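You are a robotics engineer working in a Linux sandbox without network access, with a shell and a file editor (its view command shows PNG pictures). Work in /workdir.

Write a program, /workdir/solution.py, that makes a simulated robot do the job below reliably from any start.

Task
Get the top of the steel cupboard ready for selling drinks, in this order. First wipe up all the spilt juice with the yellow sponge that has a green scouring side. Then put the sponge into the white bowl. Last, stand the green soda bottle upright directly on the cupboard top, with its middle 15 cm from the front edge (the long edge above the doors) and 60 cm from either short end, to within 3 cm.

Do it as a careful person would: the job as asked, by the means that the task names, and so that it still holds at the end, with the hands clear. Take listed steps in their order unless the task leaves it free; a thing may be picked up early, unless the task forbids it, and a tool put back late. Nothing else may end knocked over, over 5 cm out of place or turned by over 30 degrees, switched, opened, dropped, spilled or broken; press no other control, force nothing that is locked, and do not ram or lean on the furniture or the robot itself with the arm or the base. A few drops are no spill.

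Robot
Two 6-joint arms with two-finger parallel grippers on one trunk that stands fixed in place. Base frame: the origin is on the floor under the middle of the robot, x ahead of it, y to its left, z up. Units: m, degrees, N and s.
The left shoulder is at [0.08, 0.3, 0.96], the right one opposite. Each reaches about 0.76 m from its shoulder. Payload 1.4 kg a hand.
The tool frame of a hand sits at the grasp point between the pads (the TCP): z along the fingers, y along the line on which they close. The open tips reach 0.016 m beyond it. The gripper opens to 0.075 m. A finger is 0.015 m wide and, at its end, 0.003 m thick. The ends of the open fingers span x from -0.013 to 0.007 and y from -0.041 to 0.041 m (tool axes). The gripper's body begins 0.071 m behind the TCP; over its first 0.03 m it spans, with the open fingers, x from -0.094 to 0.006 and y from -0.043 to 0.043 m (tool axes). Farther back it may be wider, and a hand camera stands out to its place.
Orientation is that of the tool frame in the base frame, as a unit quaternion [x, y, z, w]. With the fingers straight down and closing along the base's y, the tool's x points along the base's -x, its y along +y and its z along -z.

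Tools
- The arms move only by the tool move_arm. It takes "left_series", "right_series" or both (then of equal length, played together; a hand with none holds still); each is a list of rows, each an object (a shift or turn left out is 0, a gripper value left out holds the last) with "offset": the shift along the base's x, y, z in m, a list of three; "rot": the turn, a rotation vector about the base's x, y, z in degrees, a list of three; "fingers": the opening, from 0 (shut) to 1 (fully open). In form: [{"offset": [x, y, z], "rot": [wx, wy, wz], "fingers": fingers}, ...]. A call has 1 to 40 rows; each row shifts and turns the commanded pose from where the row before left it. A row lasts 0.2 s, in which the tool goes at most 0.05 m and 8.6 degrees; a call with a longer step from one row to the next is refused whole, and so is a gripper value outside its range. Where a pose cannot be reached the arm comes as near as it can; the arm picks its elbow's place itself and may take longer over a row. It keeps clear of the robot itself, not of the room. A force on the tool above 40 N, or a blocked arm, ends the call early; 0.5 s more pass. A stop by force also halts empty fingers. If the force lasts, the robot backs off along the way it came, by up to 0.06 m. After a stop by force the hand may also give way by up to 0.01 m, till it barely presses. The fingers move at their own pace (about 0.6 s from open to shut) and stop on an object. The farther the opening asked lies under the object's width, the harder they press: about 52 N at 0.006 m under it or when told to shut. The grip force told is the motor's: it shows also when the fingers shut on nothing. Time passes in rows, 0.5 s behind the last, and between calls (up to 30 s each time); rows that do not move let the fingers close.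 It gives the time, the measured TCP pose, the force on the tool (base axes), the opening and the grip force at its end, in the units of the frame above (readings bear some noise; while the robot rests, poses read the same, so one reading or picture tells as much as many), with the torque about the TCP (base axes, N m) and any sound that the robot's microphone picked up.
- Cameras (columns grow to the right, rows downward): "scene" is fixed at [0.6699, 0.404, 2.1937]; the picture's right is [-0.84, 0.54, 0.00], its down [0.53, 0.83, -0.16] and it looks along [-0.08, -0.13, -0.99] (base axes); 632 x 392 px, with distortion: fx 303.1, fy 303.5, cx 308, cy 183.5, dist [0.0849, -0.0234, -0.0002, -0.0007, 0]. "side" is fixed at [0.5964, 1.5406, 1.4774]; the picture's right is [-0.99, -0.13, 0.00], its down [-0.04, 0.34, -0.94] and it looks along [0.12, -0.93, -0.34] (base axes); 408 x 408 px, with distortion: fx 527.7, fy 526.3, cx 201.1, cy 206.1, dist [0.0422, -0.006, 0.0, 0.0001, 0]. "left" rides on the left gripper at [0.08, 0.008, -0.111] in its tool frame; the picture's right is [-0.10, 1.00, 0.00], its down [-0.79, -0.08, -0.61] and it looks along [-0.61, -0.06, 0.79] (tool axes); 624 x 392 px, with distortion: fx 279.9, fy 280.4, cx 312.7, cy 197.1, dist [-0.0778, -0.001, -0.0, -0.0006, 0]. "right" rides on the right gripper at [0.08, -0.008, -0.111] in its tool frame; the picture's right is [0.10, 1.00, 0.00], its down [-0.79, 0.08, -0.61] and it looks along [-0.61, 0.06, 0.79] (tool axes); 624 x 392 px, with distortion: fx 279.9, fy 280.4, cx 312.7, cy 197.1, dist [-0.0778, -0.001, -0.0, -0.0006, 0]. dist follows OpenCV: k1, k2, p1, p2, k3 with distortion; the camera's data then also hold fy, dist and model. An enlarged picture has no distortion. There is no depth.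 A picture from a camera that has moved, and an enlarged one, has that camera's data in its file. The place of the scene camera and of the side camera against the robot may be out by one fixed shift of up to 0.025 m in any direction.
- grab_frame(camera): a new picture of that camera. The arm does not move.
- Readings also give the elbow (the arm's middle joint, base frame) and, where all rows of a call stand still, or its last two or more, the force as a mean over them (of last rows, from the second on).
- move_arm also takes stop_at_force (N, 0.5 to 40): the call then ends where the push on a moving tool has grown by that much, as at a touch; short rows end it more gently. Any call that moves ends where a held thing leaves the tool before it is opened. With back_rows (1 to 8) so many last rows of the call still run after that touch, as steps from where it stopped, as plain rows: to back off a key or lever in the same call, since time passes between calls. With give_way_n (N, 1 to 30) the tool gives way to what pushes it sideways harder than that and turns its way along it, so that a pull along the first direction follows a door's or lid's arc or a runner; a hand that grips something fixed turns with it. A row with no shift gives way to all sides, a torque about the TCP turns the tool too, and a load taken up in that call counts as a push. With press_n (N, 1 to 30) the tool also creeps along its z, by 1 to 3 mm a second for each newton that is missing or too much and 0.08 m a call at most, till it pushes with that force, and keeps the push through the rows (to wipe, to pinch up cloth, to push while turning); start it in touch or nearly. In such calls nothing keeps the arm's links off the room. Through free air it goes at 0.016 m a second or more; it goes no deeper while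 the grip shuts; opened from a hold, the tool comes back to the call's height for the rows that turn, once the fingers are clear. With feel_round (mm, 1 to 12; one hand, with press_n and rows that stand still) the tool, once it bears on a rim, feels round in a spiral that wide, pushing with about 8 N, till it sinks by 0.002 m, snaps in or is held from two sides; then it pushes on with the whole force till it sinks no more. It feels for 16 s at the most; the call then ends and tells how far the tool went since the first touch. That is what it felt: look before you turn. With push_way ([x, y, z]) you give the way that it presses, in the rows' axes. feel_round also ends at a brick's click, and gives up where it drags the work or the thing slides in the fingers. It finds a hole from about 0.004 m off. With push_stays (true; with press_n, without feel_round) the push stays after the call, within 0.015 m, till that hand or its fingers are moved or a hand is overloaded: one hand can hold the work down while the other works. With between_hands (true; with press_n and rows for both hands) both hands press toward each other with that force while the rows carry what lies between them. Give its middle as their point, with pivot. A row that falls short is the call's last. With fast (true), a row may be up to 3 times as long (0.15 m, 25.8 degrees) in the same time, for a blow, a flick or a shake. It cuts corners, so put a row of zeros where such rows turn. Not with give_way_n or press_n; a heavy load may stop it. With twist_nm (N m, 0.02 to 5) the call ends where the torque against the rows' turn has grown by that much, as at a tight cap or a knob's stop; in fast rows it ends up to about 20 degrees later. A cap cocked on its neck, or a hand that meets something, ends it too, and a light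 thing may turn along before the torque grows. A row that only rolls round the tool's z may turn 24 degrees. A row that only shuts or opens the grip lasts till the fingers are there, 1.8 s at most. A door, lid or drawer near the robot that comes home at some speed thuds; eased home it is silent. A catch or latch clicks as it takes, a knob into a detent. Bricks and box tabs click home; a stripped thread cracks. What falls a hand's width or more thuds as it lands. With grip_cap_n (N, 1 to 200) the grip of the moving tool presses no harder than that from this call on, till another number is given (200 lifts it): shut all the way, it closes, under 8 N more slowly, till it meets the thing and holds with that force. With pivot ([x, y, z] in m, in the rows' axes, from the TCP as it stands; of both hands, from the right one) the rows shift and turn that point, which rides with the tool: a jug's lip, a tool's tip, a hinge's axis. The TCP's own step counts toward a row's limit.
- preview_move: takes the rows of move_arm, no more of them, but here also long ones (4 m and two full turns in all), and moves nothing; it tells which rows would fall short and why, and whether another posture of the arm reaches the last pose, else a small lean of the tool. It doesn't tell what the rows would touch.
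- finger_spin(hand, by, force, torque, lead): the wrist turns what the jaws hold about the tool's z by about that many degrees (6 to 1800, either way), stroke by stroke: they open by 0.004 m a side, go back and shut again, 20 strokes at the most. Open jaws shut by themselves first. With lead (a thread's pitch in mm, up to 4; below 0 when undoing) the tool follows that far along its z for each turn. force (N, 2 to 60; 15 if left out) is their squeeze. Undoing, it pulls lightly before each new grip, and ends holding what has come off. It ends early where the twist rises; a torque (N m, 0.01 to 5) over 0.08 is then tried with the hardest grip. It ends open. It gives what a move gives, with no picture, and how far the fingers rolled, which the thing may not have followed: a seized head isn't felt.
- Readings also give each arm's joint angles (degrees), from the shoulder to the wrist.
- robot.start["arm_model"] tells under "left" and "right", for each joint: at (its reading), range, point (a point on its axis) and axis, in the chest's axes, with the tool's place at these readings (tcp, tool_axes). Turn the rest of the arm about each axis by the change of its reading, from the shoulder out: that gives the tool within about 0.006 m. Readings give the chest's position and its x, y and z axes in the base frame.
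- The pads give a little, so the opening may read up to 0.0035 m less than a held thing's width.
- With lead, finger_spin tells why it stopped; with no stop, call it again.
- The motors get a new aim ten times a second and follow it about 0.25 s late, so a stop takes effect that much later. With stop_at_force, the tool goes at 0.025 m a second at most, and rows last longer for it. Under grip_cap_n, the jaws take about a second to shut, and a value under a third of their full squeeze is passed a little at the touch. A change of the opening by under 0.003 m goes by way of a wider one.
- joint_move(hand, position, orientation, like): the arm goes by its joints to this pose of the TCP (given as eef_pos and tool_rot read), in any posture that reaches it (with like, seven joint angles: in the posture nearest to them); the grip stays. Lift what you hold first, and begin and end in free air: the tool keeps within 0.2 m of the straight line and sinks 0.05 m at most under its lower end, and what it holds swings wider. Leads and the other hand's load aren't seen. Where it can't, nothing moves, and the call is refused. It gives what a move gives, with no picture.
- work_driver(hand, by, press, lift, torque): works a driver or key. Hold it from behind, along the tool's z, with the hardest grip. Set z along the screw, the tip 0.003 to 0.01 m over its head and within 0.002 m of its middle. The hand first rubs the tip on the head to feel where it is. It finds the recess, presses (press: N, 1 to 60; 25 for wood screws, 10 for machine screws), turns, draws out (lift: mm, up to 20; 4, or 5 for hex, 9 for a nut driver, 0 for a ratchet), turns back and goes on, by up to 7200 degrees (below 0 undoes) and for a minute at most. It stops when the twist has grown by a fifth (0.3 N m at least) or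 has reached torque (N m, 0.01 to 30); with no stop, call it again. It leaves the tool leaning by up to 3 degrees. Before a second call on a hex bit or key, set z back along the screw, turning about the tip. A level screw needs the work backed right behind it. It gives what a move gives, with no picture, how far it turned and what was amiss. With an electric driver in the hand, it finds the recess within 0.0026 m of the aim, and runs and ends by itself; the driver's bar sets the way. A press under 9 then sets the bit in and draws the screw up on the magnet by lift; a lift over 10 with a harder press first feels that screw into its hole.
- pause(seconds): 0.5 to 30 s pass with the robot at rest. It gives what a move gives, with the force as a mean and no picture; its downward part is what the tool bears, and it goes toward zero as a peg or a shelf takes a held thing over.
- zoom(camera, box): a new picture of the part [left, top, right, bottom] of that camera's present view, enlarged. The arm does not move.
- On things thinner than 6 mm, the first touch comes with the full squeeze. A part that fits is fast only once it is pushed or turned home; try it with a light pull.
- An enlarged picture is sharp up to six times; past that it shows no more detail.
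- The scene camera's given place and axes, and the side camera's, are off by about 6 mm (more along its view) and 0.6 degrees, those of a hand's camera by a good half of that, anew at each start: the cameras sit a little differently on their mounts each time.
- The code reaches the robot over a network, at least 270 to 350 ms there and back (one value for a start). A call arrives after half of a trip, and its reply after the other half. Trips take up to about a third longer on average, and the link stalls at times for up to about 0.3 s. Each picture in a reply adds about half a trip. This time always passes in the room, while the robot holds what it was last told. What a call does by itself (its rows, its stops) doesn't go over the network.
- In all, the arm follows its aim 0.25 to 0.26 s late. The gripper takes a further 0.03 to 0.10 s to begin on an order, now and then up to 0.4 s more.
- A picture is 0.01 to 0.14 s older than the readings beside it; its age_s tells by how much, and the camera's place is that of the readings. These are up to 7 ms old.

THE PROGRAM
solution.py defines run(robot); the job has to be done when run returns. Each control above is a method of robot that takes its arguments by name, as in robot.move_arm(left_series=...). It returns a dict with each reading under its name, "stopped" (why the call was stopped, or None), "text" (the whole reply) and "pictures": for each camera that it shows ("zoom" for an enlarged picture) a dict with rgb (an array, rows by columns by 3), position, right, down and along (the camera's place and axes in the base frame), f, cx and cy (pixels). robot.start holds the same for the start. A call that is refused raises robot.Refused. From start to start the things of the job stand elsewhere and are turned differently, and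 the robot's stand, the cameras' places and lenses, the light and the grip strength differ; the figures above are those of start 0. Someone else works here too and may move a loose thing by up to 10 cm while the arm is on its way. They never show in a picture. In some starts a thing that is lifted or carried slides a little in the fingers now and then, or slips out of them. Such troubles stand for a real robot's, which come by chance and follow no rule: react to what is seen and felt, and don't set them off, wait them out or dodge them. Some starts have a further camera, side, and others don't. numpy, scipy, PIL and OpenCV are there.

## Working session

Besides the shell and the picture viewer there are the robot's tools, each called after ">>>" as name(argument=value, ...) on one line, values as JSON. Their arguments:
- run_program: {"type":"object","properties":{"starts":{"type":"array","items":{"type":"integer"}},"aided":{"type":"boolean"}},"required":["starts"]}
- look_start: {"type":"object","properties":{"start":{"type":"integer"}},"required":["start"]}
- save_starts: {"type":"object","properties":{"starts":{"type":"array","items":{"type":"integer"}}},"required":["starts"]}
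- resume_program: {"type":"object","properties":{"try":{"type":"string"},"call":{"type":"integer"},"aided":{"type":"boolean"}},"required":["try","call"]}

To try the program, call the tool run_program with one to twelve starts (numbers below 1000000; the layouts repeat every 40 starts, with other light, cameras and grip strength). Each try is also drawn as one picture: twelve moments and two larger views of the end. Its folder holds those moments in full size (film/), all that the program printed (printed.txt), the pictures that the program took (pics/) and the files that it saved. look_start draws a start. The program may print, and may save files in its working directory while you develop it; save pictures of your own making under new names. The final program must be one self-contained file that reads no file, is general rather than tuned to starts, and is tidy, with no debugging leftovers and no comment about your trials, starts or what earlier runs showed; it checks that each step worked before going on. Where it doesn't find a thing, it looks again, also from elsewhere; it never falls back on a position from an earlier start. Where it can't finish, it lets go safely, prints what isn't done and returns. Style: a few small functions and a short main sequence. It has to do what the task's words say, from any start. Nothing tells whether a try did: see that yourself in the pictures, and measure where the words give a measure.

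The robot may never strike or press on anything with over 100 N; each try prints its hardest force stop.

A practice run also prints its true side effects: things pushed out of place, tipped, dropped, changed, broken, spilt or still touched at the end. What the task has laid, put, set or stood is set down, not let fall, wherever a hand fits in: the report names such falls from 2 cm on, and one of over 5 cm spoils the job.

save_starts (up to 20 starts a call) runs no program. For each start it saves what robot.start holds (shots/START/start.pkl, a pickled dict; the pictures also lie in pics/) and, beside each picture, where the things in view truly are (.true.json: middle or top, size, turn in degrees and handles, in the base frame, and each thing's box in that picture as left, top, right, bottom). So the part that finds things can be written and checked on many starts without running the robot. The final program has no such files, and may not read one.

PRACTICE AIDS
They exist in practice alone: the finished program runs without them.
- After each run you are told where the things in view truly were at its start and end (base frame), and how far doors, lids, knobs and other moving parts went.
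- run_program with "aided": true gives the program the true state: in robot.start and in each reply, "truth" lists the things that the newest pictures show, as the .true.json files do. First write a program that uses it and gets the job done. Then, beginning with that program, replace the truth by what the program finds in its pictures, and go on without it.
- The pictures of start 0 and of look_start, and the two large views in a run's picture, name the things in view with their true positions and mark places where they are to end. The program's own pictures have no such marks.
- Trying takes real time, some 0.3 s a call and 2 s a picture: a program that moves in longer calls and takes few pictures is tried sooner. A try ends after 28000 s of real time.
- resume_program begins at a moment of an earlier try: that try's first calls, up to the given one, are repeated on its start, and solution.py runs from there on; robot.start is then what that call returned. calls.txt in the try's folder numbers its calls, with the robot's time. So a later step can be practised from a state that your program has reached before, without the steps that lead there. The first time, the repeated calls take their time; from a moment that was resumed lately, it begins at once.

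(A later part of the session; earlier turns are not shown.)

```bash
cd /workdir; cat > dev/common.py <<'E'
import json,pickle,numpy as np,os,cv2
def load(s):
    d=pickle.load(open(f'/workdir/shots/{s}/start.pkl','rb'))
    T={}
    for c in d['pictures']:
        for t in json.load(open(f'/workdir/shots/{s}/pics/000_{c}.true.json'))['things']: T.setdefault(t['name'],t)
    return d,T
def proj(p,P):
    P=np.asarray(P,float); q=P-p['position']
    z=q@p['along']; x=q@p['right']/z; y=q@p['down']/z
    k=p.get('dist'); 
    if k is not None:
        r2=x*x+y*y; g=1+k[0]*r2+k[1]*r2*r2+k[4]*r2**3
        x,y=x*g+2*k[2]*x*y+k[3]*(r2+2*x*x), y*g+k[2]*(r2+2*y*y)+2*k[3]*x*y
    return np.stack([p['cx']+p['f']*x,p['cy']+p.get('fy',p['f'])*y],-1)
def ortho(p,z,x0,x1,y0,y1,res):
    # rows: x decreasing downward ; cols: y decreasing to right
    xs=np.arange(x1,x0,-res); ys=np.arange(y1,y0,-res)
    X,Y=np.meshgrid(xs,ys,indexing='ij')
    uv=proj(p,np.stack([X,Y,np.full_like(X,z)],-1)).astype(np.float32)
    return cv2.remap(p['rgb'],uv[...,0],uv[...,1],cv2.INTER_CUBIC)
def save(n,im): cv2.imwrite(n,np.ascontiguousarray(im[...,::-1]))
def grid(ims,n):
    ims=list(ims)
    while len(ims)%n: ims.append(np.zeros_like(ims[0]))
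    return np.vstack([np.hstack(ims[i:i+n]) for i in range(0,len(ims),n)])
E
cat > dev/tab.py <<'E'
from common import *
for s in range(40):
    d,T=load(s); sc=d['pictures']['scene']
    top=np.array(T['steel cupboard top']['top'])
    f=lambda n:np.round(np.array(T[n]['centre'])-top,3)[:2] if n in T else None
    c=np.array(T['sponge']['corners']); e=[c[1]-c[0],c[2]-c[1]]; e=max(e,key=lambda v:np.linalg.norm(v[:2]))
    print(s,len(d['pictures']),np.round(sc['position'],2),sc['f'],d['left_eef_pos'][:2],d['right_eef_pos'][:2],top,T['steel cupboard top']['yaw'],'sp',T['sponge']['centre'][:2],round(np.degrees(np.arctan2(e[1],e[0]))%180),'bowl',T['cereal bowl']['centre'][:2],'bot',f('soda bottle'),'cl',f('dish cloth'),len(T))
ims=[]
for s in range(40):
    d,T=load(s)
    im=ortho(d['pictures']['scene'],0.9,0.3,1.2,-0.65,0.85,0.003)
    cv2.putText(im,str(s),(5,20),0,0.7,(255,255,0),2); ims.append(im)
for k in range(4): save(f'/workdir/dev/o{k}.png',grid(ims[k*12:k*12+12],3))
E
cd dev; python3 tab.py
```

```text
0 4 [0.67 0.4  2.19] 303.1 [0.3989, 0.2998] [0.3993, -0.3026] [0.742 0.1   0.9  ] -90.0 sp [0.548, 0.253] 89 bowl [0.725, 0.216] bot [-0.172 -0.25 ] cl [-0.091  0.419] 11
1 4 [ 0.59 -0.04  2.23] 287.4 [0.2718, 0.5878] [0.3959, -0.3026] [0.792 0.15  0.9  ] -90.0 sp [0.55, 0.343] 93 bowl [0.828, 0.263] bot [-0.172 -0.25 ] cl [-0.091  0.419] 10
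2 4 [0.83 0.05 2.21] 543.2 [0.3983, 0.3003] [0.3974, -0.2976] [0.742 0.15  0.9  ] -90.0 sp [0.581, 0.319] 60 bowl [0.757, 0.272] bot [-0.172 -0.25 ] cl [-0.091  0.419] 11
3 4 [ 0.72 -0.    2.24] 361.0 [0.3974, 0.2986] [0.3977, -0.3027] [0.742 0.05  0.9  ] -90.0 sp [0.519, 0.215] 162 bowl [0.779, 0.161] bot [-0.172 -0.25 ] cl [-0.091  0.419] 11
4 4 [0.54 0.03 2.23] 405.0 [0.3974, 0.2998] [0.3985, -0.2975] [0.742 0.1   0.9  ] -90.0 sp [0.548, 0.26] 106 bowl [0.755, 0.201] bot [-0.172 -0.25 ] cl [-0.091  0.419] 11
5 4 [0.87 0.22 2.21] 349.0 [0.2948, 0.5658] [0.3976, -0.2974] [0.742 0.1   0.9  ] -90.0 sp [0.522, 0.316] 162 bowl [0.752, 0.089] bot [-0.172 -0.25 ] cl [-0.091  0.419] 10
6 4 [0.73 0.02 2.23] 434.5 [0.3971, 0.3006] [0.3969, -0.3007] [0.742 0.1   0.9  ] -90.0 sp [0.542, 0.212] 35 bowl [0.766, 0.222] bot [-0.172 -0.25 ] cl [-0.091  0.419] 11
7 4 [0.77 0.1  2.22] 317.7 [0.397, 0.2994] [0.3966, -0.3012] [0.742 0.05  0.9  ] -90.0 sp [0.61, 0.17] 172 bowl [0.754, 0.145] bot [-0.172 -0.25 ] cl [-0.091  0.419] 11
8 4 [ 0.51 -0.07  2.2 ] 302.8 [0.398, 0.3031] [0.3969, -0.3006] [0.792 0.1   0.9  ] -90.0 sp [0.603, 0.264] 10 bowl [0.809, 0.237] bot [-0.172 -0.25 ] cl [-0.091  0.419] 11
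9 4 [ 0.71 -0.14  2.2 ] 408.7 [0.277, 0.5792] [0.3977, -0.3003] [0.742 0.15  0.9  ] -90.0 sp [0.561, 0.354] 107 bowl [0.791, 0.111] bot [-0.172 -0.25 ] cl [-0.091  0.419] 11
10 4 [ 0.49 -0.04  2.21] 312.0 [0.3981, 0.2985] [0.3964, -0.3024] [0.742 0.1   0.9  ] -90.0 sp [0.646, 0.325] 1 bowl [0.783, 0.046] bot [-0.172 -0.25 ] cl [-0.091  0.419] 11
11 4 [ 0.33 -0.16  2.15] 397.2 [0.3967, 0.2977] [0.3977, -0.3001] [0.742 0.1   0.9  ] -90.0 sp [0.688, 0.298] 74 bowl [0.75, 0.042] bot [-0.172 -0.25 ] cl [-0.091  0.419] 11
12 4 [ 0.5  -0.02  2.2 ] 309.0 [0.398, 0.3] [0.3971, -0.3028] [0.742 0.15  0.9  ] -90.0 sp [0.611, 0.243] 42 bowl [0.785, 0.241] bot [-0.172 -0.25 ] cl [-0.091  0.419] 11
13 4 [ 0.31 -0.15  2.14] 419.8 [0.3977, 0.3] [0.398, -0.2977] [0.742 0.1   0.9  ] -90.0 sp [0.641, 0.286] 13 bowl [0.768, 0.098] bot [-0.172 -0.25 ] cl [-0.091  0.419] 11
14 4 [ 0.74 -0.33  2.16] 455.0 [0.3964, 0.2982] [0.3984, -0.2973] [0.742 0.1   0.9  ] -90.0 sp [0.501, 0.226] 66 bowl [0.754, 0.114] bot [-0.172 -0.25 ] cl [-0.091  0.419] 11
15 4 [0.59 0.02 2.22] 324.0 [0.399, 0.3006] [0.3958, -0.2979] [0.742 0.15  0.9  ] -90.0 sp [0.722, 0.347] 177 bowl [0.786, 0.181] bot [-0.172 -0.25 ] cl [-0.091  0.419] 11
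16 4 [0.66 0.49 2.16] 345.3 [0.3984, 0.2995] [0.3977, -0.3028] [0.742 0.05  0.9  ] -90.0 sp [0.505, 0.135] 89 bowl [0.732, 0.163] bot [-0.172 -0.25 ] cl [-0.091  0.419] 11
17 4 [0.79 0.22 2.23] 458.5 [0.3982, 0.2982] [0.3967, -0.3028] [0.742 0.1   0.9  ] -90.0 sp [0.506, 0.226] 73 bowl [0.787, 0.066] bot [-0.172 -0.25 ] cl [-0.091  0.419] 11
18 4 [ 0.8  -0.17  2.19] 498.0 [0.398, 0.3015] [0.3939, -0.3031] [0.742 0.1   0.9  ] -90.0 sp [0.562, 0.234] 159 bowl [0.737, 0.247] bot [-0.172 -0.25 ] cl [-0.091  0.419] 11
19 4 [ 0.74 -0.03  2.22] 524.1 [0.3965, 0.3027] [0.3976, -0.2986] [0.742 0.1   0.9  ] -90.0 sp [0.713, 0.298] 78 bowl [0.759, 0.094] bot [-0.172 -0.25 ] cl [-0.091  0.419] 11
20 4 [0.25 0.12 2.15] 546.9 [0.3994, 0.3032] [0.398, -0.2995] [0.742 0.1   0.9  ] -90.0 sp [0.6, 0.185] 78 bowl [0.76, 0.17] bot [-0.172 -0.25 ] cl [-0.091  0.419] 11
21 4 [0.7  0.3  2.23] 289.3 [0.302, 0.3021] [0.3981, -0.3005] [0.742 0.1   0.9  ] -90.0 sp [0.492, 0.29] 67 bowl [0.753, 0.189] bot [-0.172 -0.25 ] cl [-0.091  0.419] 11
22 4 [0.69 0.46 2.16] 322.7 [0.3949, 0.3011] [0.3986, -0.3031] [0.742 0.05  0.9  ] -90.0 sp [0.548, 0.261] 1 bowl [0.766, -0.015] bot [-0.172 -0.25 ] cl [-0.091  0.419] 11
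23 4 [0.53 0.11 2.22] 473.1 [0.3929, 0.2998] [0.3941, -0.3004] [0.742 0.    0.9  ] -90.0 sp [0.551, 0.113] 29 bowl [0.758, -0.045] bot [-0.172 -0.25 ] cl [-0.091  0.419] 11
24 4 [ 0.69 -0.04  2.24] 505.0 [0.3995, 0.2989] [0.3973, -0.301] [0.792 0.05  0.9  ] -90.0 sp [0.572, 0.205] 42 bowl [0.815, 0.15] bot [-0.172 -0.25 ] cl [-0.091  0.419] 11
25 4 [0.65 0.07 2.25] 334.9 [0.3937, 0.3002] [0.3942, -0.298] [0.792 0.15  0.9  ] -90.0 sp [0.538, 0.303] 29 bowl [0.813, 0.247] bot [-0.172 -0.25 ] cl [-0.091  0.419] 11
26 4 [ 0.51 -0.    2.22] 416.0 [0.3975, 0.2997] [0.3978, -0.2976] [0.742 0.1   0.9  ] -90.0 sp [0.547, 0.213] 177 bowl [0.769, 0.235] bot [-0.172 -0.25 ] cl [-0.091  0.419] 11
27 4 [ 0.64 -0.07  2.22] 386.6 [0.2785, 0.5829] [0.3974, -0.2968] [0.742 0.15  0.9  ] -90.0 sp [0.615, 0.336] 122 bowl [0.754, 0.156] bot [-0.172 -0.25 ] cl [-0.091  0.419] 11
28 4 [0.85 0.52 2.16] 299.6 [0.3977, 0.3022] [0.3956, -0.2997] [0.742 0.15  0.9  ] -90.0 sp [0.546, 0.249] 0 bowl [0.739, 0.138] bot [-0.172 -0.25 ] cl [-0.091  0.419] 11
29 4 [0.64 0.28 2.22] 543.0 [0.3961, 0.2994] [0.3978, -0.3024] [0.792 0.15  0.9  ] -90.0 sp [0.625, 0.263] 53 bowl [0.813, 0.206] bot [-0.172 -0.25 ] cl [-0.091  0.419] 11
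30 4 [0.87 0.39 2.18] 302.6 [0.3984, 0.3027] [0.3973, -0.3028] [0.792 0.05  0.9  ] -90.0 sp [0.546, 0.155] 40 bowl [0.8, 0.205] bot [-0.172 -0.25 ] cl [-0.091  0.419] 11
31 4 [0.78 0.17 2.23] 371.2 [0.3982, 0.2996] [0.394, -0.3029] [0.792 0.1   0.9  ] -90.0 sp [0.662, 0.281] 136 bowl [0.825, 0.195] bot [-0.172 -0.25 ] cl [-0.091  0.419] 11
32 4 [0.74 0.02 2.24] 478.5 [0.3952, 0.2987] [0.3971, -0.2974] [0.742 0.1   0.9  ] -90.0 sp [0.506, 0.222] 59 bowl [0.765, 0.044] bot [-0.172 -0.25 ] cl [-0.091  0.419] 11
33 4 [0.62 0.32 2.2 ] 417.4 [0.3977, 0.3005] [0.3965, -0.3003] [0.742 0.05  0.9  ] -90.0 sp [0.589, 0.235] 3 bowl [0.763, 0.151] bot [-0.172 -0.25 ] cl [-0.091  0.419] 11
34 4 [0.66 0.19 2.24] 368.2 [0.3959, 0.3011] [0.3967, -0.3029] [0.742 0.05  0.9  ] -90.0 sp [0.488, 0.209] 177 bowl [0.763, 0.03] bot [-0.172 -0.25 ] cl [-0.091  0.419] 11
35 4 [0.76 0.34 2.21] 303.1 [0.3986, 0.3014] [0.3975, -0.3031] [0.742 0.1   0.9  ] -90.0 sp [0.52, 0.264] 82 bowl [0.787, 0.095] bot [-0.172 -0.25 ] cl [-0.091  0.419] 11
36 4 [ 0.72 -0.04  2.22] 495.2 [0.3985, 0.2996] [0.3974, -0.3028] [0.742 0.1   0.9  ] -90.0 sp [0.62, 0.297] 145 bowl [0.773, 0.233] bot [-0.172 -0.25 ] cl [-0.091  0.419] 11
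37 4 [0.74 0.29 2.21] 314.7 [0.3937, 0.2975] [0.3969, -0.2979] [0.742 0.1   0.9  ] -90.0 sp [0.644, 0.278] 98 bowl [0.79, 0.211] bot [-0.172 -0.25 ] cl [-0.091  0.419] 11
38 4 [ 0.92 -0.16  2.17] 516.7 [0.2669, 0.5915] [0.3972, -0.2997] [0.742 0.15  0.9  ] -90.0 sp [0.537, 0.318] 74 bowl [0.781, 0.305] bot [-0.172 -0.25 ] cl [-0.091  0.419] 10
39 4 [ 0.7  -0.11  2.21] 502.1 [0.3981, 0.3007] [0.3977, -0.3026] [0.742 0.1   0.9  ] -90.0 sp [0.567, 0.263] 67 bowl [0.764, 0.254] bot [-0.172 -0.25 ] cl [-0.091  0.419] 11
```

View /workdir/dev/o0.png

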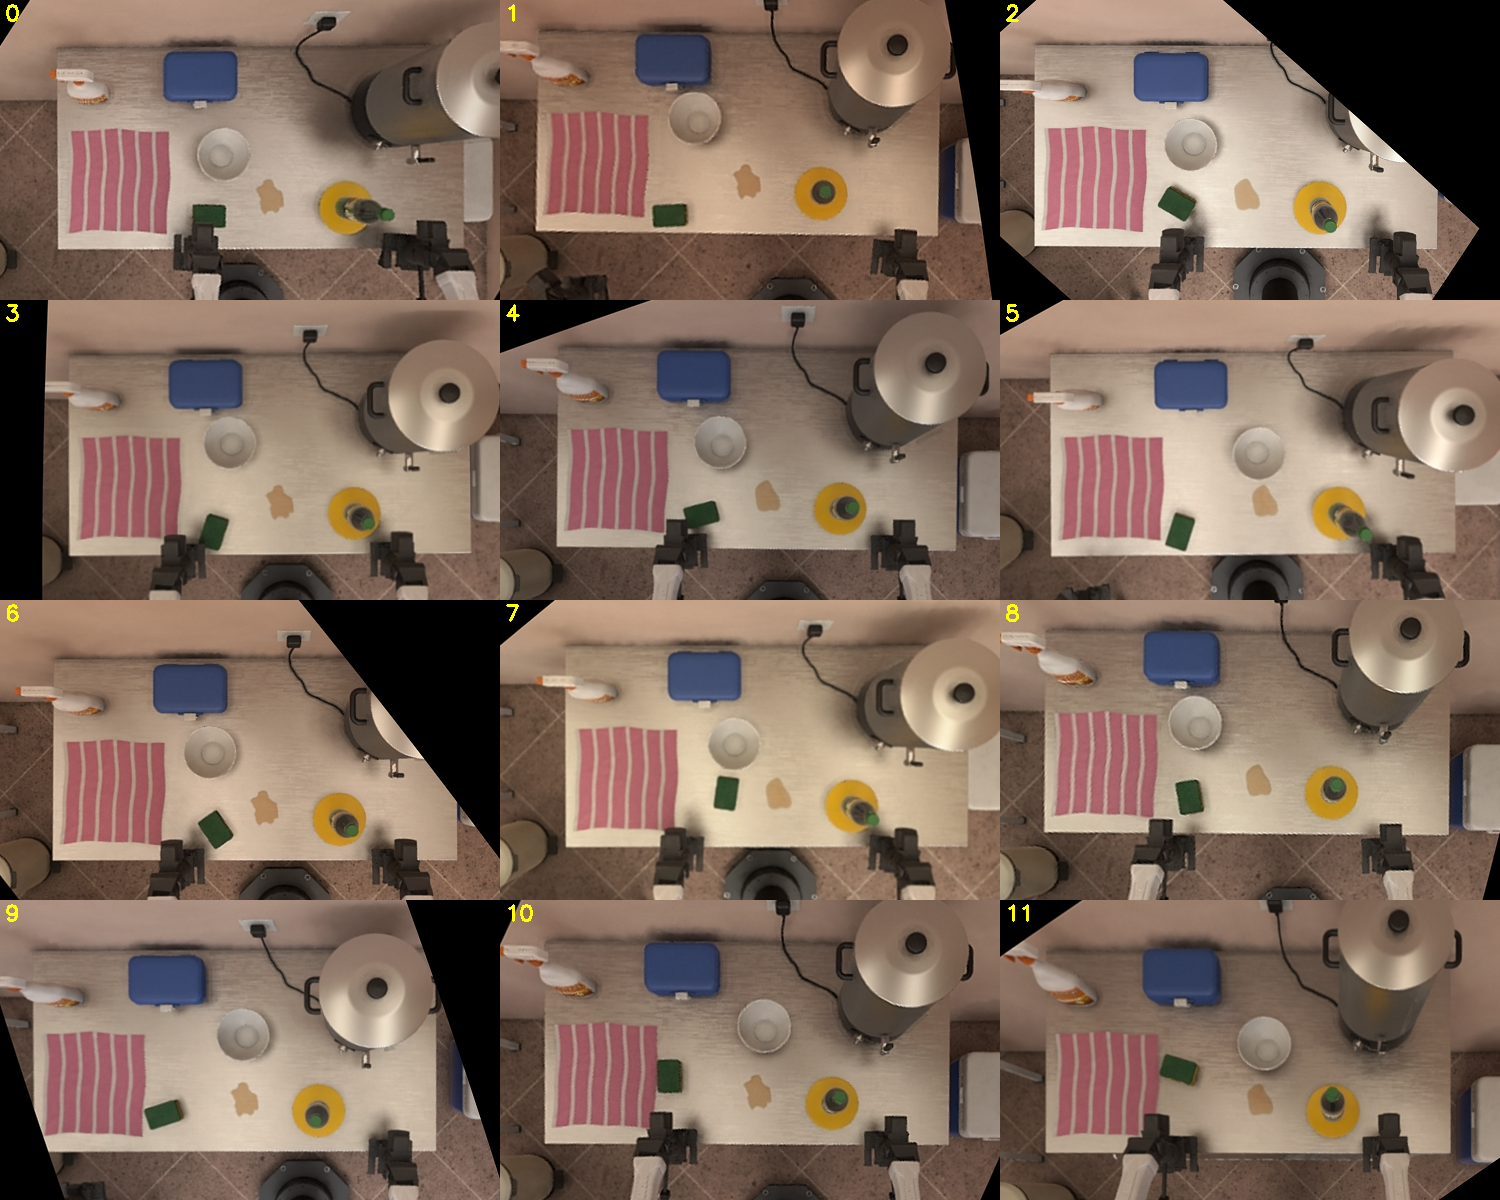

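View /workdir/dev/o1.png

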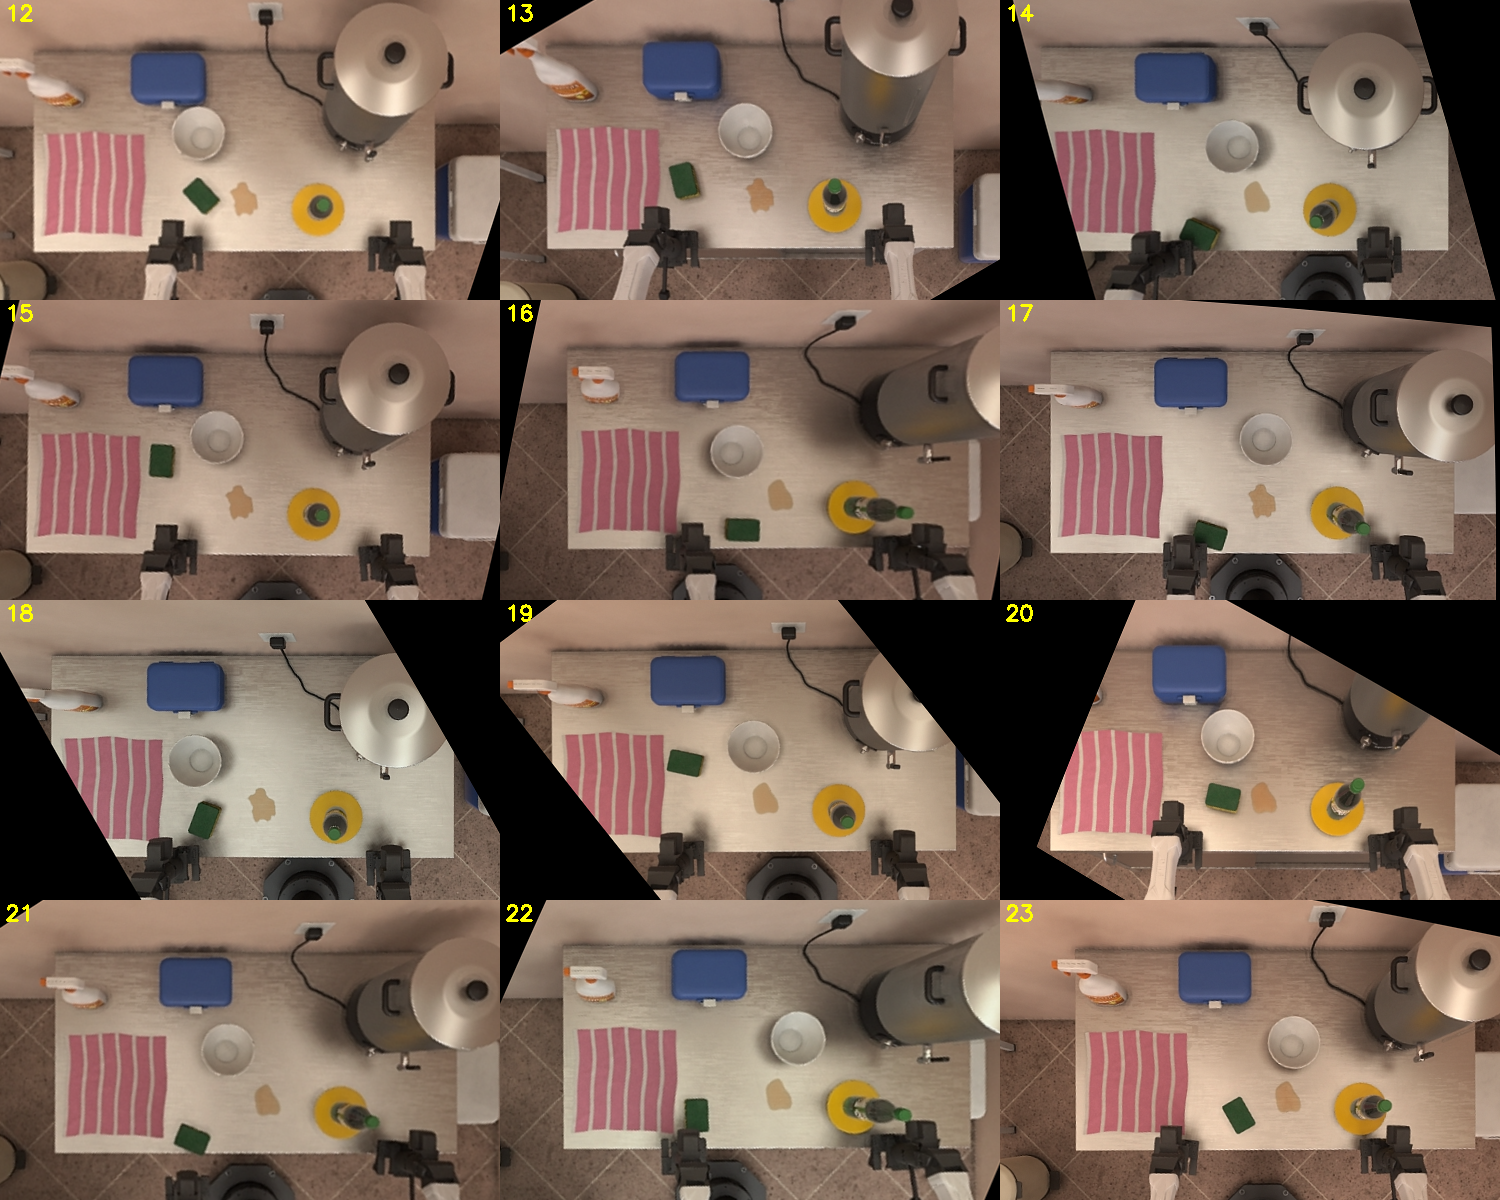

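View /workdir/dev/o2.png

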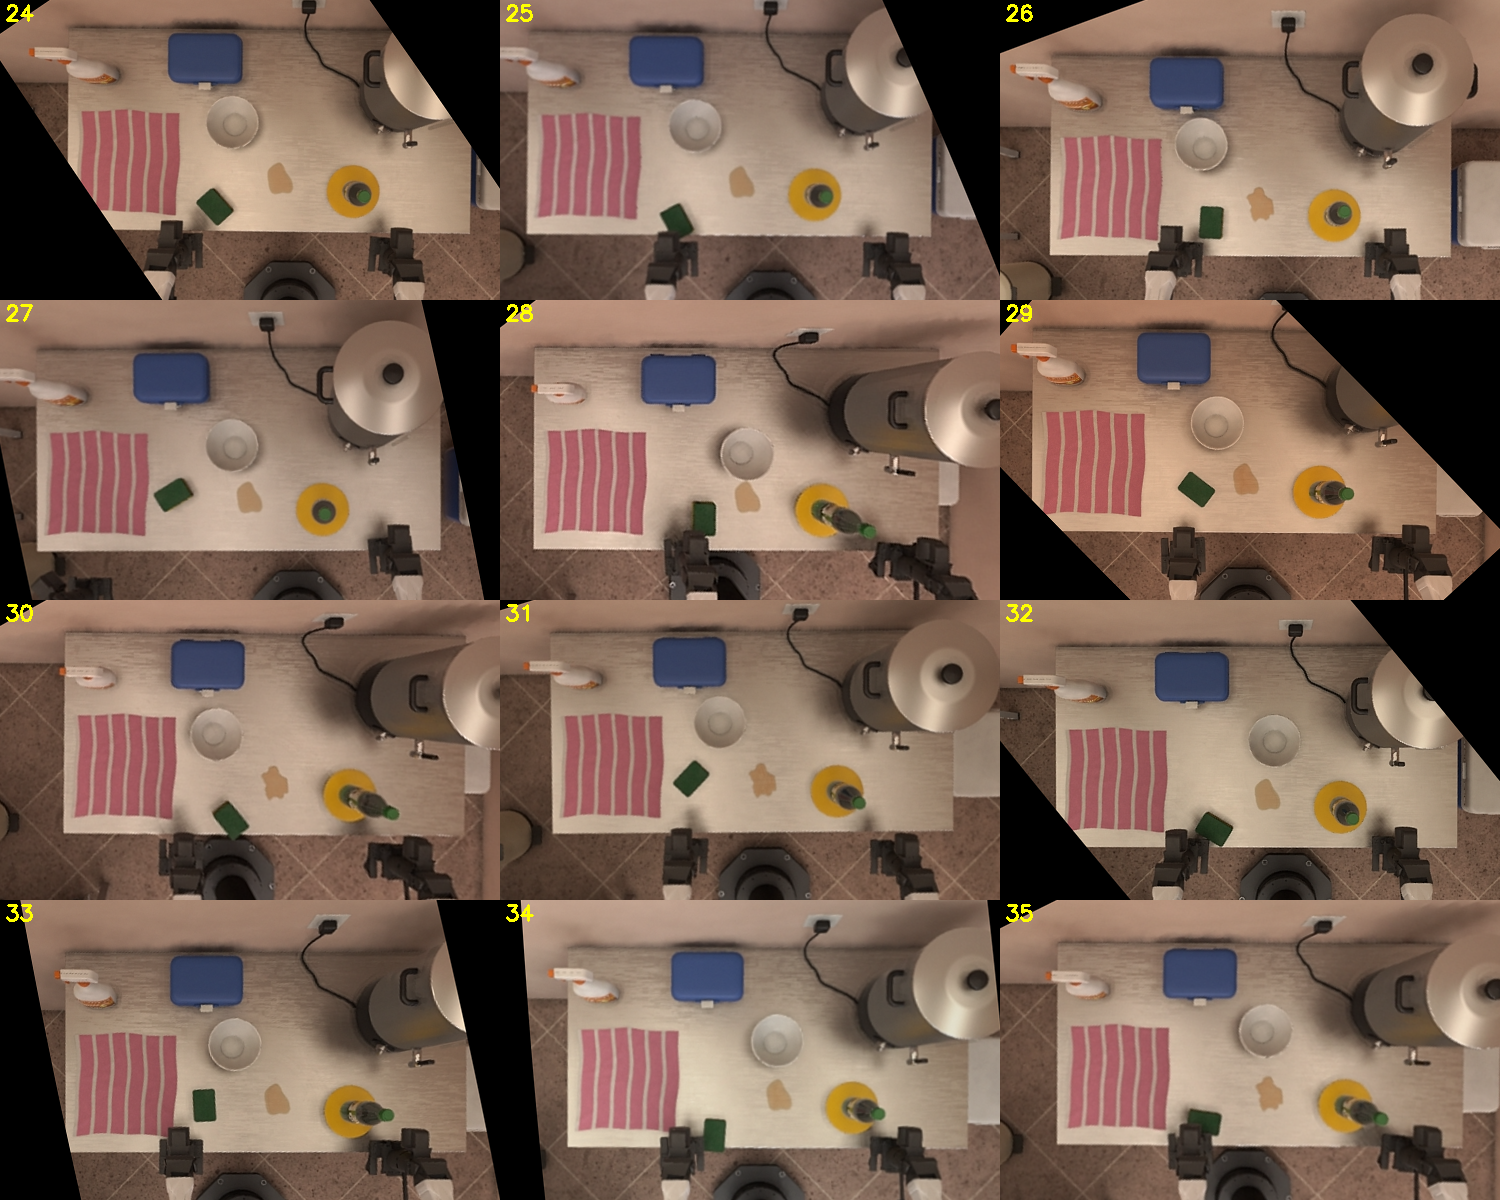

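```bash
cd /workdir/dev; cat > kin.py <<'E'
import numpy as np
from scipy.spatial.transform import Rotation as Rot
def fk_model(m,q):
    T=np.eye(4)
    for a,p,d in zip(m['axis'],m['point'],np.radians(np.array(q)-m['at'])):
        a=np.array(a,float)
        if not a.any(): continue
        R=Rot.from_rotvec(a/np.linalg.norm(a)*d).as_matrix()
        S=np.eye(4);S[:3,:3]=R;S[:3,3]=p-R@p;T=T@S
    E=np.eye(4);E[:3,:3]=np.array(m['tool_axes']).T;E[:3,3]=m['tcp']
    T=T@E;T[2,3]+=0.96
    return T
E
python3 -c "
from common import *; from kin import *
np.set_printoptions(precision=4,suppress=True)
for s in (0,1,21):
  d,T=load(s)
  for h in ('left','right'):
    m=d['arm_model'][h]
    print(s,h,m['at']); print(fk_model(m,[0,0,0,90,90,90,0])[:3]); 
    P=np.array(m['point']);print(np.linalg.norm(P[3]-P[1]),np.linalg.norm(P[4]-P[3]))
"
cat > ../solution.py <<'E'
import numpy as np, pickle, time
from scipy.spatial.transform import Rotation as Rot
LOG=[]
def run(robot):
    def rec(tag,r):
        LOG.append((tag,r)); return r
    rec('start',robot.start)
    print(robot.start.keys())
    r=rec('z',robot.zoom(camera='side',box=[230,110,340,220])); print(r['text']); print({k:v for k,v in r['pictures']['zoom'].items() if k!='rgb'}, r['pictures']['zoom']['rgb'].shape)
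    rec('z',robot.zoom(camera='side',box=[260,130,408,290]))
    r=rec('z',robot.zoom(camera='scene',box=[230,120,340,220])); print(r['pictures']['zoom']['rgb'].shape)
    up=[{'offset':[-0.005,0,0.02]}]*8
    r=rec('m',robot.move_arm(left_series=up,right_series=up)); print(r['text']); print(r.keys(), r['pictures'].keys())
    r=rec('m',robot.move_arm(left_series=[{'offset':[0.01,0,0],'rot':[0,-4,0]}]*8)); print(r['text'])
    r=rec('p',robot.preview_move(left_series=[{'offset':[0.05,0,0]}]*8)); print(r)
    r=rec('g',robot.grab_frame(camera='left')); print(r['text'])
    r=rec('g',robot.grab_frame(camera='side'))
    r=rec('g',robot.grab_frame(camera='scene'))
    r=rec('p',robot.pause(seconds=1)); print(r['text'])
    pickle.dump(LOG,open('log.pkl','wb'))
E
```

```text
0 left [0.27, 26.82, 0.0, 93.23, 59.53, 90.4, -0.26]
[[-1.     -0.     -0.0003  0.2809]
 [ 0.0001  1.     -0.      0.3   ]
 [ 0.0002 -0.     -1.      1.0437]]
0.2639934279485003 0.25224246272188194
0 right [-0.25, 26.84, 0.0, 93.23, 59.49, 90.27, -0.32]
[[-1.     -0.     -0.0001  0.281 ]
 [ 0.      1.      0.     -0.3   ]
 [ 0.0001  0.0001 -1.      1.0437]]
0.26403834948734245 0.2522705492125468
1 left [-48.13, 27.16, 0.0, 92.59, 59.8, 90.59, -48.01]
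[[-1.      0.      0.0001  0.281 ]
 [ 0.      1.      0.      0.3   ]
 [-0.0001  0.     -1.      1.0437]]
0.26398534050208167 0.25230580651265244
1 right [-0.32, 26.83, 0.0, 93.31, 60.17, 90.19, -0.33]
[[-1.     -0.     -0.0001  0.2811]
 [-0.      1.     -0.     -0.3   ]
 [ 0.0001 -0.     -1.      1.0437]]
0.26403880396638674 0.2522600443986324
21 left [-0.26, 7.53, 0.0, 117.68, 55.62, 90.28, -0.34]
[[-1.      0.      0.      0.281 ]
 [ 0.      1.     -0.      0.3   ]
 [-0.     -0.     -1.      1.0437]]
0.2639773853950372 0.25225600091970063
21 right [-0.25, 26.72, 0.0, 93.32, 59.68, 89.63, -0.26]
[[-1.      0.     -0.      0.281 ]
 [-0.      1.      0.0001 -0.3   ]
 [ 0.      0.0001 -1.      1.0437]]
0.26399162865515263 0.2522139964395315
```

>>> run_program(starts=[0], aided=true)

```text
start 0: the program ran to its end; ended at 10 s after 10 calls; force stops 0; side effects: sponge was laid on the spill, not wiped over it; picture: runs/003_start0/film.png
truly, at the start (base frame, m): sponge middle [0.548, 0.253, 0.916]; cereal bowl middle [0.725, 0.216, 0.934], turned -179.0 degrees; soda bottle middle [0.57, -0.15, 1.02], turned 0.0 degrees; steel cupboard top top [0.742, 0.1, 0.9], turned -90.0 degrees; plastic plate middle [0.57, -0.15, 0.906], turned 0.0 degrees; dish cloth middle [0.651, 0.519, 0.901]; lid middle [0.57, -0.15, 1.132], turned 0.0 degrees; urn tap lever middle [0.703, -0.28, 1.073], turned to 0.0 degrees (shut 0.0, open 60.0); urn heat dial middle [0.75, -0.22, 0.951], turned to 180.0 degrees (shut 180.0, open 0.0); left steel cupboard sliding door middle [0.492, 0.366, 0.528], slid to 0.0 (shut 0.0, open 0.44); right steel cupboard sliding door middle [0.514, -0.166, 0.528], slid to 0.0 (shut 0.0, open 0.44)
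truly, at the end (base frame, m): sponge middle [0.548, 0.253, 0.916]; cereal bowl middle [0.725, 0.216, 0.934], turned -179.0 degrees; soda bottle middle [0.57, -0.15, 1.02], turned 0.0 degrees; steel cupboard top top [0.742, 0.1, 0.9], turned -90.0 degrees; plastic plate middle [0.57, -0.15, 0.906], turned 0.0 degrees; lid middle [0.57, -0.15, 1.132], turned 0.0 degrees; dish cloth middle [0.651, 0.519, 0.901]; urn tap lever middle [0.703, -0.28, 1.073], turned to 0.0 degrees (shut 0.0, open 60.0); urn heat dial middle [0.75, -0.22, 0.951], turned to 180.0 degrees (shut 180.0, open 0.0); lunch box clip middle [0.87, 0.28, 0.945], turned to 0.0 degrees (shut 0.0, open 95.0)
truly, parts that move: urn tap lever turns from 0 (shut) to 60 (open) degrees: 0 at the start, 0 to 0 on the way, 0 at the end; urn heat dial turns from 180 (shut) to 0 (open) degrees: 180 at the start, 180 to 180 on the way, 180 at the end; left steel cupboard sliding door slides from 0 (shut) to 440 (open) mm: 0 at the start, 0 to 0 on the way, 0 at the end; right steel cupboard sliding door slides from 0 (shut) to 440 (open) mm: 0 at the start, 0 to 0 on the way, 0 at the end; lunch box clip turns from 0 (shut) to 95 (open) degrees: 0 at the start, 0 to 0 on the way, 0 at the end
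0 degrees; no clear posture reaches the last pose from here)", 'truth': [{'name': 'sponge', 'centre': [0.548, 0.253, 0.916], 'corners': [[0.519, 0.299, 0.903], [0.517, 0.209, 0.917], [0.577, 0.207, 0.903], [0.579, 0.297, 0.903]], 'top_z': 0.932}, {'name': 'cereal bowl', 'centre': [0.725, 0.216, 0.934], 'size': [0.15, 0.148, 0.068], 'yaw': -179.0, 'tilt': 0, 'foot_top_z': [0.9, 0.968]}, {'name': 'soda bottle', 'centre': [0.57, -0.15, 1.02], 'size': [0.066, 0.066, 0.233], 'yaw': 0.0, 'tilt': 0, 'foot_top_z': [0.904, 1.137]}, {'name': 'steel cupboard top', 'top': [0.742, 0.1, 0.9], 'size': [1.19, 0.576], 'yaw': -90.0}, {'name': 'plastic plate', 'centre': [0.57, -0.15, 0.906], 'size': [0.156, 0.152, 0.013], 'yaw': 0.0, 'tilt': 0, 'foot_top_z': [0.9, 0.913]}, {'name': 'lid', 'centre': [0.57, -0.15, 1.132], 'size': [0.032, 0.032, 0.016], 'yaw': 0.0, 'tilt': 0, 'foot_top_z': [1.124, 1.14]}, {'name': 'dish cloth', 'centre': [0.651, 0.519, 0.901], 'corners': [[0.799, 0.669, 0.903], [0.496, 0.678, 0.901], [0.493, 0.375, 0.902], [0.797, 0.367, 0.901]], 'top_z': 0.903}, {'name': 'urn tap lever', 'centre': [0.703, -0.28, 1.073], 'handles': [[0.703, -0.28, 1.086]], 'moves': 'turns', 'axis': [0.0, -1.0, 0.0], 'pivot': [0.703, -0.28, 1.048], 'now': 0.0, 'shut_open': [0.0, 60.0]}, {'name': 'urn heat dial', 'centre': [0.75, -0.22, 0.951], 'handles': [[0.752, -0.221, 0.951]], 'moves': 'turns', 'axis': [-0.88, 0.48, 0.0], 'pivot': [0.759, -0.225, 0.951], 'now': 180.0, 'shut_open': [180.0, 0.0]}, {'name': 'lunch box clip', 'centre': [0.87, 0.28, 0.945], 'handles': [[0.863, 0.28, 0.958]], 'moves': 'turns', 'axis': [0.0, -1.0, 0.0], 'pivot': [0.875, 0.28, 0.93], 'now': 0.0, 'shut_open': [0.0, 95.0]}], 'pictures': {}}
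taken
t: 10.2
left_eef_pos: [0.4453, 0.2993, 1.0189]
left_tool_rot: [0.003, 0.961, 0.004, 0.276]
left_wrist_force: [3.4, 0.6, 1.3]
left_mean force: [3.38, 0.34, 1.72]
left_torque: [-0.06, 0.05, 0.01]
left_width: 0.0751
left_grip_force: 0.0
left_joint angles: [0.4, 5.2, 0.0, 93.3, 49.5, 90.5, -0.1]
left_elbow: [0.1029, 0.3002, 1.223]
right_eef_pos: [0.3723, -0.3039, 1.0185]
right_tool_rot: [0.001, 1.0, -0.003, 0.016]
right_wrist_force: [-0.6, -0.4, -2.7]
right_mean force: [-0.23, 0.34, -2.42]
right_torque: [-0.01, -0.26, -0.04]
right_width: 0.0753
right_grip_force: 0.1
right_joint angles: [-0.5, 17.9, 0.0, 74.7, 85.6, 90.3, -0.4]
right_elbow: [0.1589, -0.3032, 1.209]
chest position: [-0.0, 0.0001, 0.96]
chest axes: [[1.0, 0.0, 0.0], [0.0, 1.0, 0.0], [0.0, 0.0, 1.0]]
```

```bash
cd /workdir; ls . runs/003_start0 runs/003_start0/pics; cat runs/003_start0/calls.txt; cut -c1-900 runs/003_start0/printed.txt | head -75
```

```text
.:
dev
pics
runs
shots
solution.py
start0

runs/003_start0:
calls.txt
film
film.png
log.pkl
pics
printed.txt
solution.py

runs/003_start0/pics:
000_left.json
000_left.png
000_right.json
000_right.png
000_scene.json
000_scene.png
000_side.json
000_side.png
001_zoom.json
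001_zoom.png
002_zoom.json
002_zoom.png
003_zoom.json
003_zoom.png
008_left.json
008_left.png
009_side.json
009_side.png
010_scene.json
010_scene.png
1 0.3 s zoom
2 0.8 s zoom
3 1.3 s zoom
4 3.9 s move_arm
5 6.5 s move_arm
6 6.8 s preview_move
7 7.2 s grab_frame
8 7.7 s grab_frame
9 8.2 s grab_frame
10 10.2 s pause
dict_keys(['stopped', 'text', 't', 'left_eef_pos', 'left_tool_rot', 'left_wrist_force', 'left_torque', 'left_width', 'left_grip_force', 'left_joint angles', 'left_elbow', 'right_eef_pos', 'right_tool_rot', 'right_wrist_force', 'right_torque', 'right_width', 'right_grip_force', 'right_joint angles', 'right_elbow', 'chest position', 'chest axes', 'truth', 'pictures', 'arm_model'])
3.71 times; it has an f, cx and cy of its own
{'position': array([0.5964, 1.5406, 1.4774]), 'right': array([-0.9916, -0.129 ,  0.    ]), 'down': array([-0.0438,  0.3369, -0.9405]), 'along': array([ 0.1213, -0.9327, -0.3397]), 'f': 1955.3, 'cx': -106.2, 'cy': 356.3, 'age_s': 0.081} (408, 408, 3)
(389, 632, 3)
t: 3.9
left_eef_pos: [0.3655, 0.301, 1.019]
left_tool_rot: [0.005, 1.0, 0.003, 0.001]
left_wrist_force: [2.0, 0.1, -1.5]
left_torque: [0.01, -0.09, -0.01]
left_width: 0.0751
left_grip_force: 0.2
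left_joint angles: [0.1, 18.0, 0.0, 74.8, 87.1, 90.4, -0.5]
left_elbow: [0.1619, 0.2999, 1.2113]
left hand out of reach, approached as far as the arm can: row 8 (row 8: joint 4 at its end (1 is at the shoulder); short by 0.022 m and 0.0 degrees)
right_eef_pos: [0.3721, -0.3037, 1.0181]
right_tool_rot: [0.001, 1.0, -0.003, 0.015]
right_wrist_force: [-0.5, 0.6, -1.8]
right_torque: [0.01, -0.27, -0.08]
right_width: 0.0753
right_grip_force: 0.1
right_joint angles: [-0.4, 17.9, 0.0, 74.8, 85.6, 90.3, -0.4]
right_elbow: [0.1589, -0.3032, 1.209]
right hand out of reach, approached as far as the arm can: row 8 (row 8: joint 4 at its end (1 is at the shoulder); short by 0.021 m and 0.0 degrees)
left joints allow a turn about the tool's z of: [120.0, -120.0]
right joints allow a turn about the tool's z of: [120.0, -120.0]
chest position: [-0.0, 0.0001, 0.96]
chest axes: [[1.0, 0.0, 0.0], [0.0, 1.0, 0.0], [0.0, 0.0, 1.0]]
dict_keys(['stopped', 'text', 't', 'left_eef_pos', 'left_tool_rot', 'left_wrist_force', 'left_torque', 'left_width', 'left_grip_force', 'left_joint angles', 'left_elbow', 'left hand out of reach, approached as far as the arm can', 'right_eef_pos', 'right_tool_rot', 'right_wrist_force', 'right_torque', 'right_width', 'right_grip_force', 'right_joint angles', 'right_elbow', 'right hand out of reach, approached as far as the arm can', "left joints allow a turn about the tool's z of", "right joints allow a turn about the tool's z of", 'chest position', 'chest axes', 'truth', 'pictures']) dict_keys([])
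t: 6.5
left_eef_pos: [0.4449, 0.2993, 1.0193]
left_tool_rot: [0.003, 0.961, 0.004, 0.275]
left_wrist_force: [6.4, 0.9, 2.9]
left_torque: [0.01, 0.1, 0.02]
left_width: 0.0751
left_grip_force: 0.0
left_joint angles: [0.4, 5.3, 0.0, 93.1, 49.7, 90.5, -0.1]
left_elbow: [0.1029, 0.3002, 1.223]
right_eef_pos: [0.3722, -0.3038, 1.0183]
right_tool_rot: [0.001, 1.0, -0.003, 0.016]
right_wrist_force: [-0.5, 0.9, -3.2]
right_torque: [0.0, -0.28, -0.02]
right_width: 0.0753
right_grip_force: 0.0
right_joint angles: [-0.5, 17.9, 0.0, 74.7, 85.6, 90.3, -0.4]
right_elbow: [0.1589, -0.3032, 1.209]
left joints allow a turn about the tool's z of: [120.0, -120.0]
chest position: [-0.0, 0.0001, 0.96]
chest axes: [[1.0, 0.0, 0.0], [0.0, 1.0, 0.0], [0.0, 0.0, 1.0]]
{'stopped': None, 'text': "left hand would fall short: row 4, 5, 6, 7, 8 (row 4: the arm can't take that pose from this posture; short by 0.042 m and 0.0 degrees; no clear posture reaches the last pose from here)", 'left hand would fall short': "row 4, 5, 6, 7, 8 (row 4: the arm can't take that pose from this posture; short by 0.042 m and 0.0 degrees; no clear posture reaches the last pose from here)", 'truth': [{'name': 'sponge', 'centre': [0.548, 0.253, 0.916], 'corners': [[0.519, 0.299, 0.903], [0.517, 0.209, 0.917], [0.577, 0.207, 0.903], [0.579, 0.297, 0.903]], 'top_z': 0.932}, {'name': 'cereal bowl', 'centre': [0.725, 0.216, 0.934], 'size': [0.15, 0.148, 0.068], 'yaw': -179.0, 'tilt': 0, 'foot_top_z': [0.9, 0.968]}, {'name': 'soda bottle', 'centre': [0.57, -0.15, 1.02], 'size': [0.066, 0.066, 0.233], 'yaw': 0.0, 'tilt': 0, 'foot_top_z': [0.904, 1.137]}, {'name': 'steel cupboard top
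taken
t: 10.2
left_eef_pos: [0.4453, 0.2993, 1.0189]
left_tool_rot: [0.003, 0.961, 0.004, 0.276]
left_wrist_force: [3.4, 0.6, 1.3]
left_mean force: [3.38, 0.34, 1.72]
left_torque: [-0.06, 0.05, 0.01]
left_width: 0.0751
left_grip_force: 0.0
left_joint angles: [0.4, 5.2, 0.0, 93.3, 49.5, 90.5, -0.1]
left_elbow: [0.1029, 0.3002, 1.223]
right_eef_pos: [0.3723, -0.3039, 1.0185]
right_tool_rot: [0.001, 1.0, -0.003, 0.016]
right_wrist_force: [-0.6, -0.4, -2.7]
right_mean force: [-0.23, 0.34, -2.42]
right_torque: [-0.01, -0.26, -0.04]
right_width: 0.0753
right_grip_force: 0.1
right_joint angles: [-0.5, 17.9, 0.0, 74.7, 85.6, 90.3, -0.4]
right_elbow: [0.1589, -0.3032, 1.209]
chest position: [-0.0, 0.0001, 0.96]
chest axes: [[1.0, 0.0, 0.0], [0.0, 1.0, 0.0], [0.0, 0.0, 1.0]]
```

```bash
cd /workdir/runs/003_start0/pics; python3 -c "
import cv2,numpy as np
a=[cv2.imread(f) for f in ['001_zoom.png','002_zoom.png','009_side.png','003_zoom.png','008_left.png']]
print([x.shape for x in a])
W=np.zeros((408+392,1260,3),np.uint8);x=0
for i in a[:3]: W[:i.shape[0],x:x+i.shape[1]]=i;x+=i.shape[1]
x=0
for i in a[3:]: W[408:408+i.shape[0],x:x+i.shape[1]]=i;x+=i.shape[1]
cv2.imwrite('/workdir/dev/v.png',W)"
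```

```text
[(408, 408, 3), (408, 408, 3), (408, 408, 3), (389, 632, 3), (392, 624, 3)]
```

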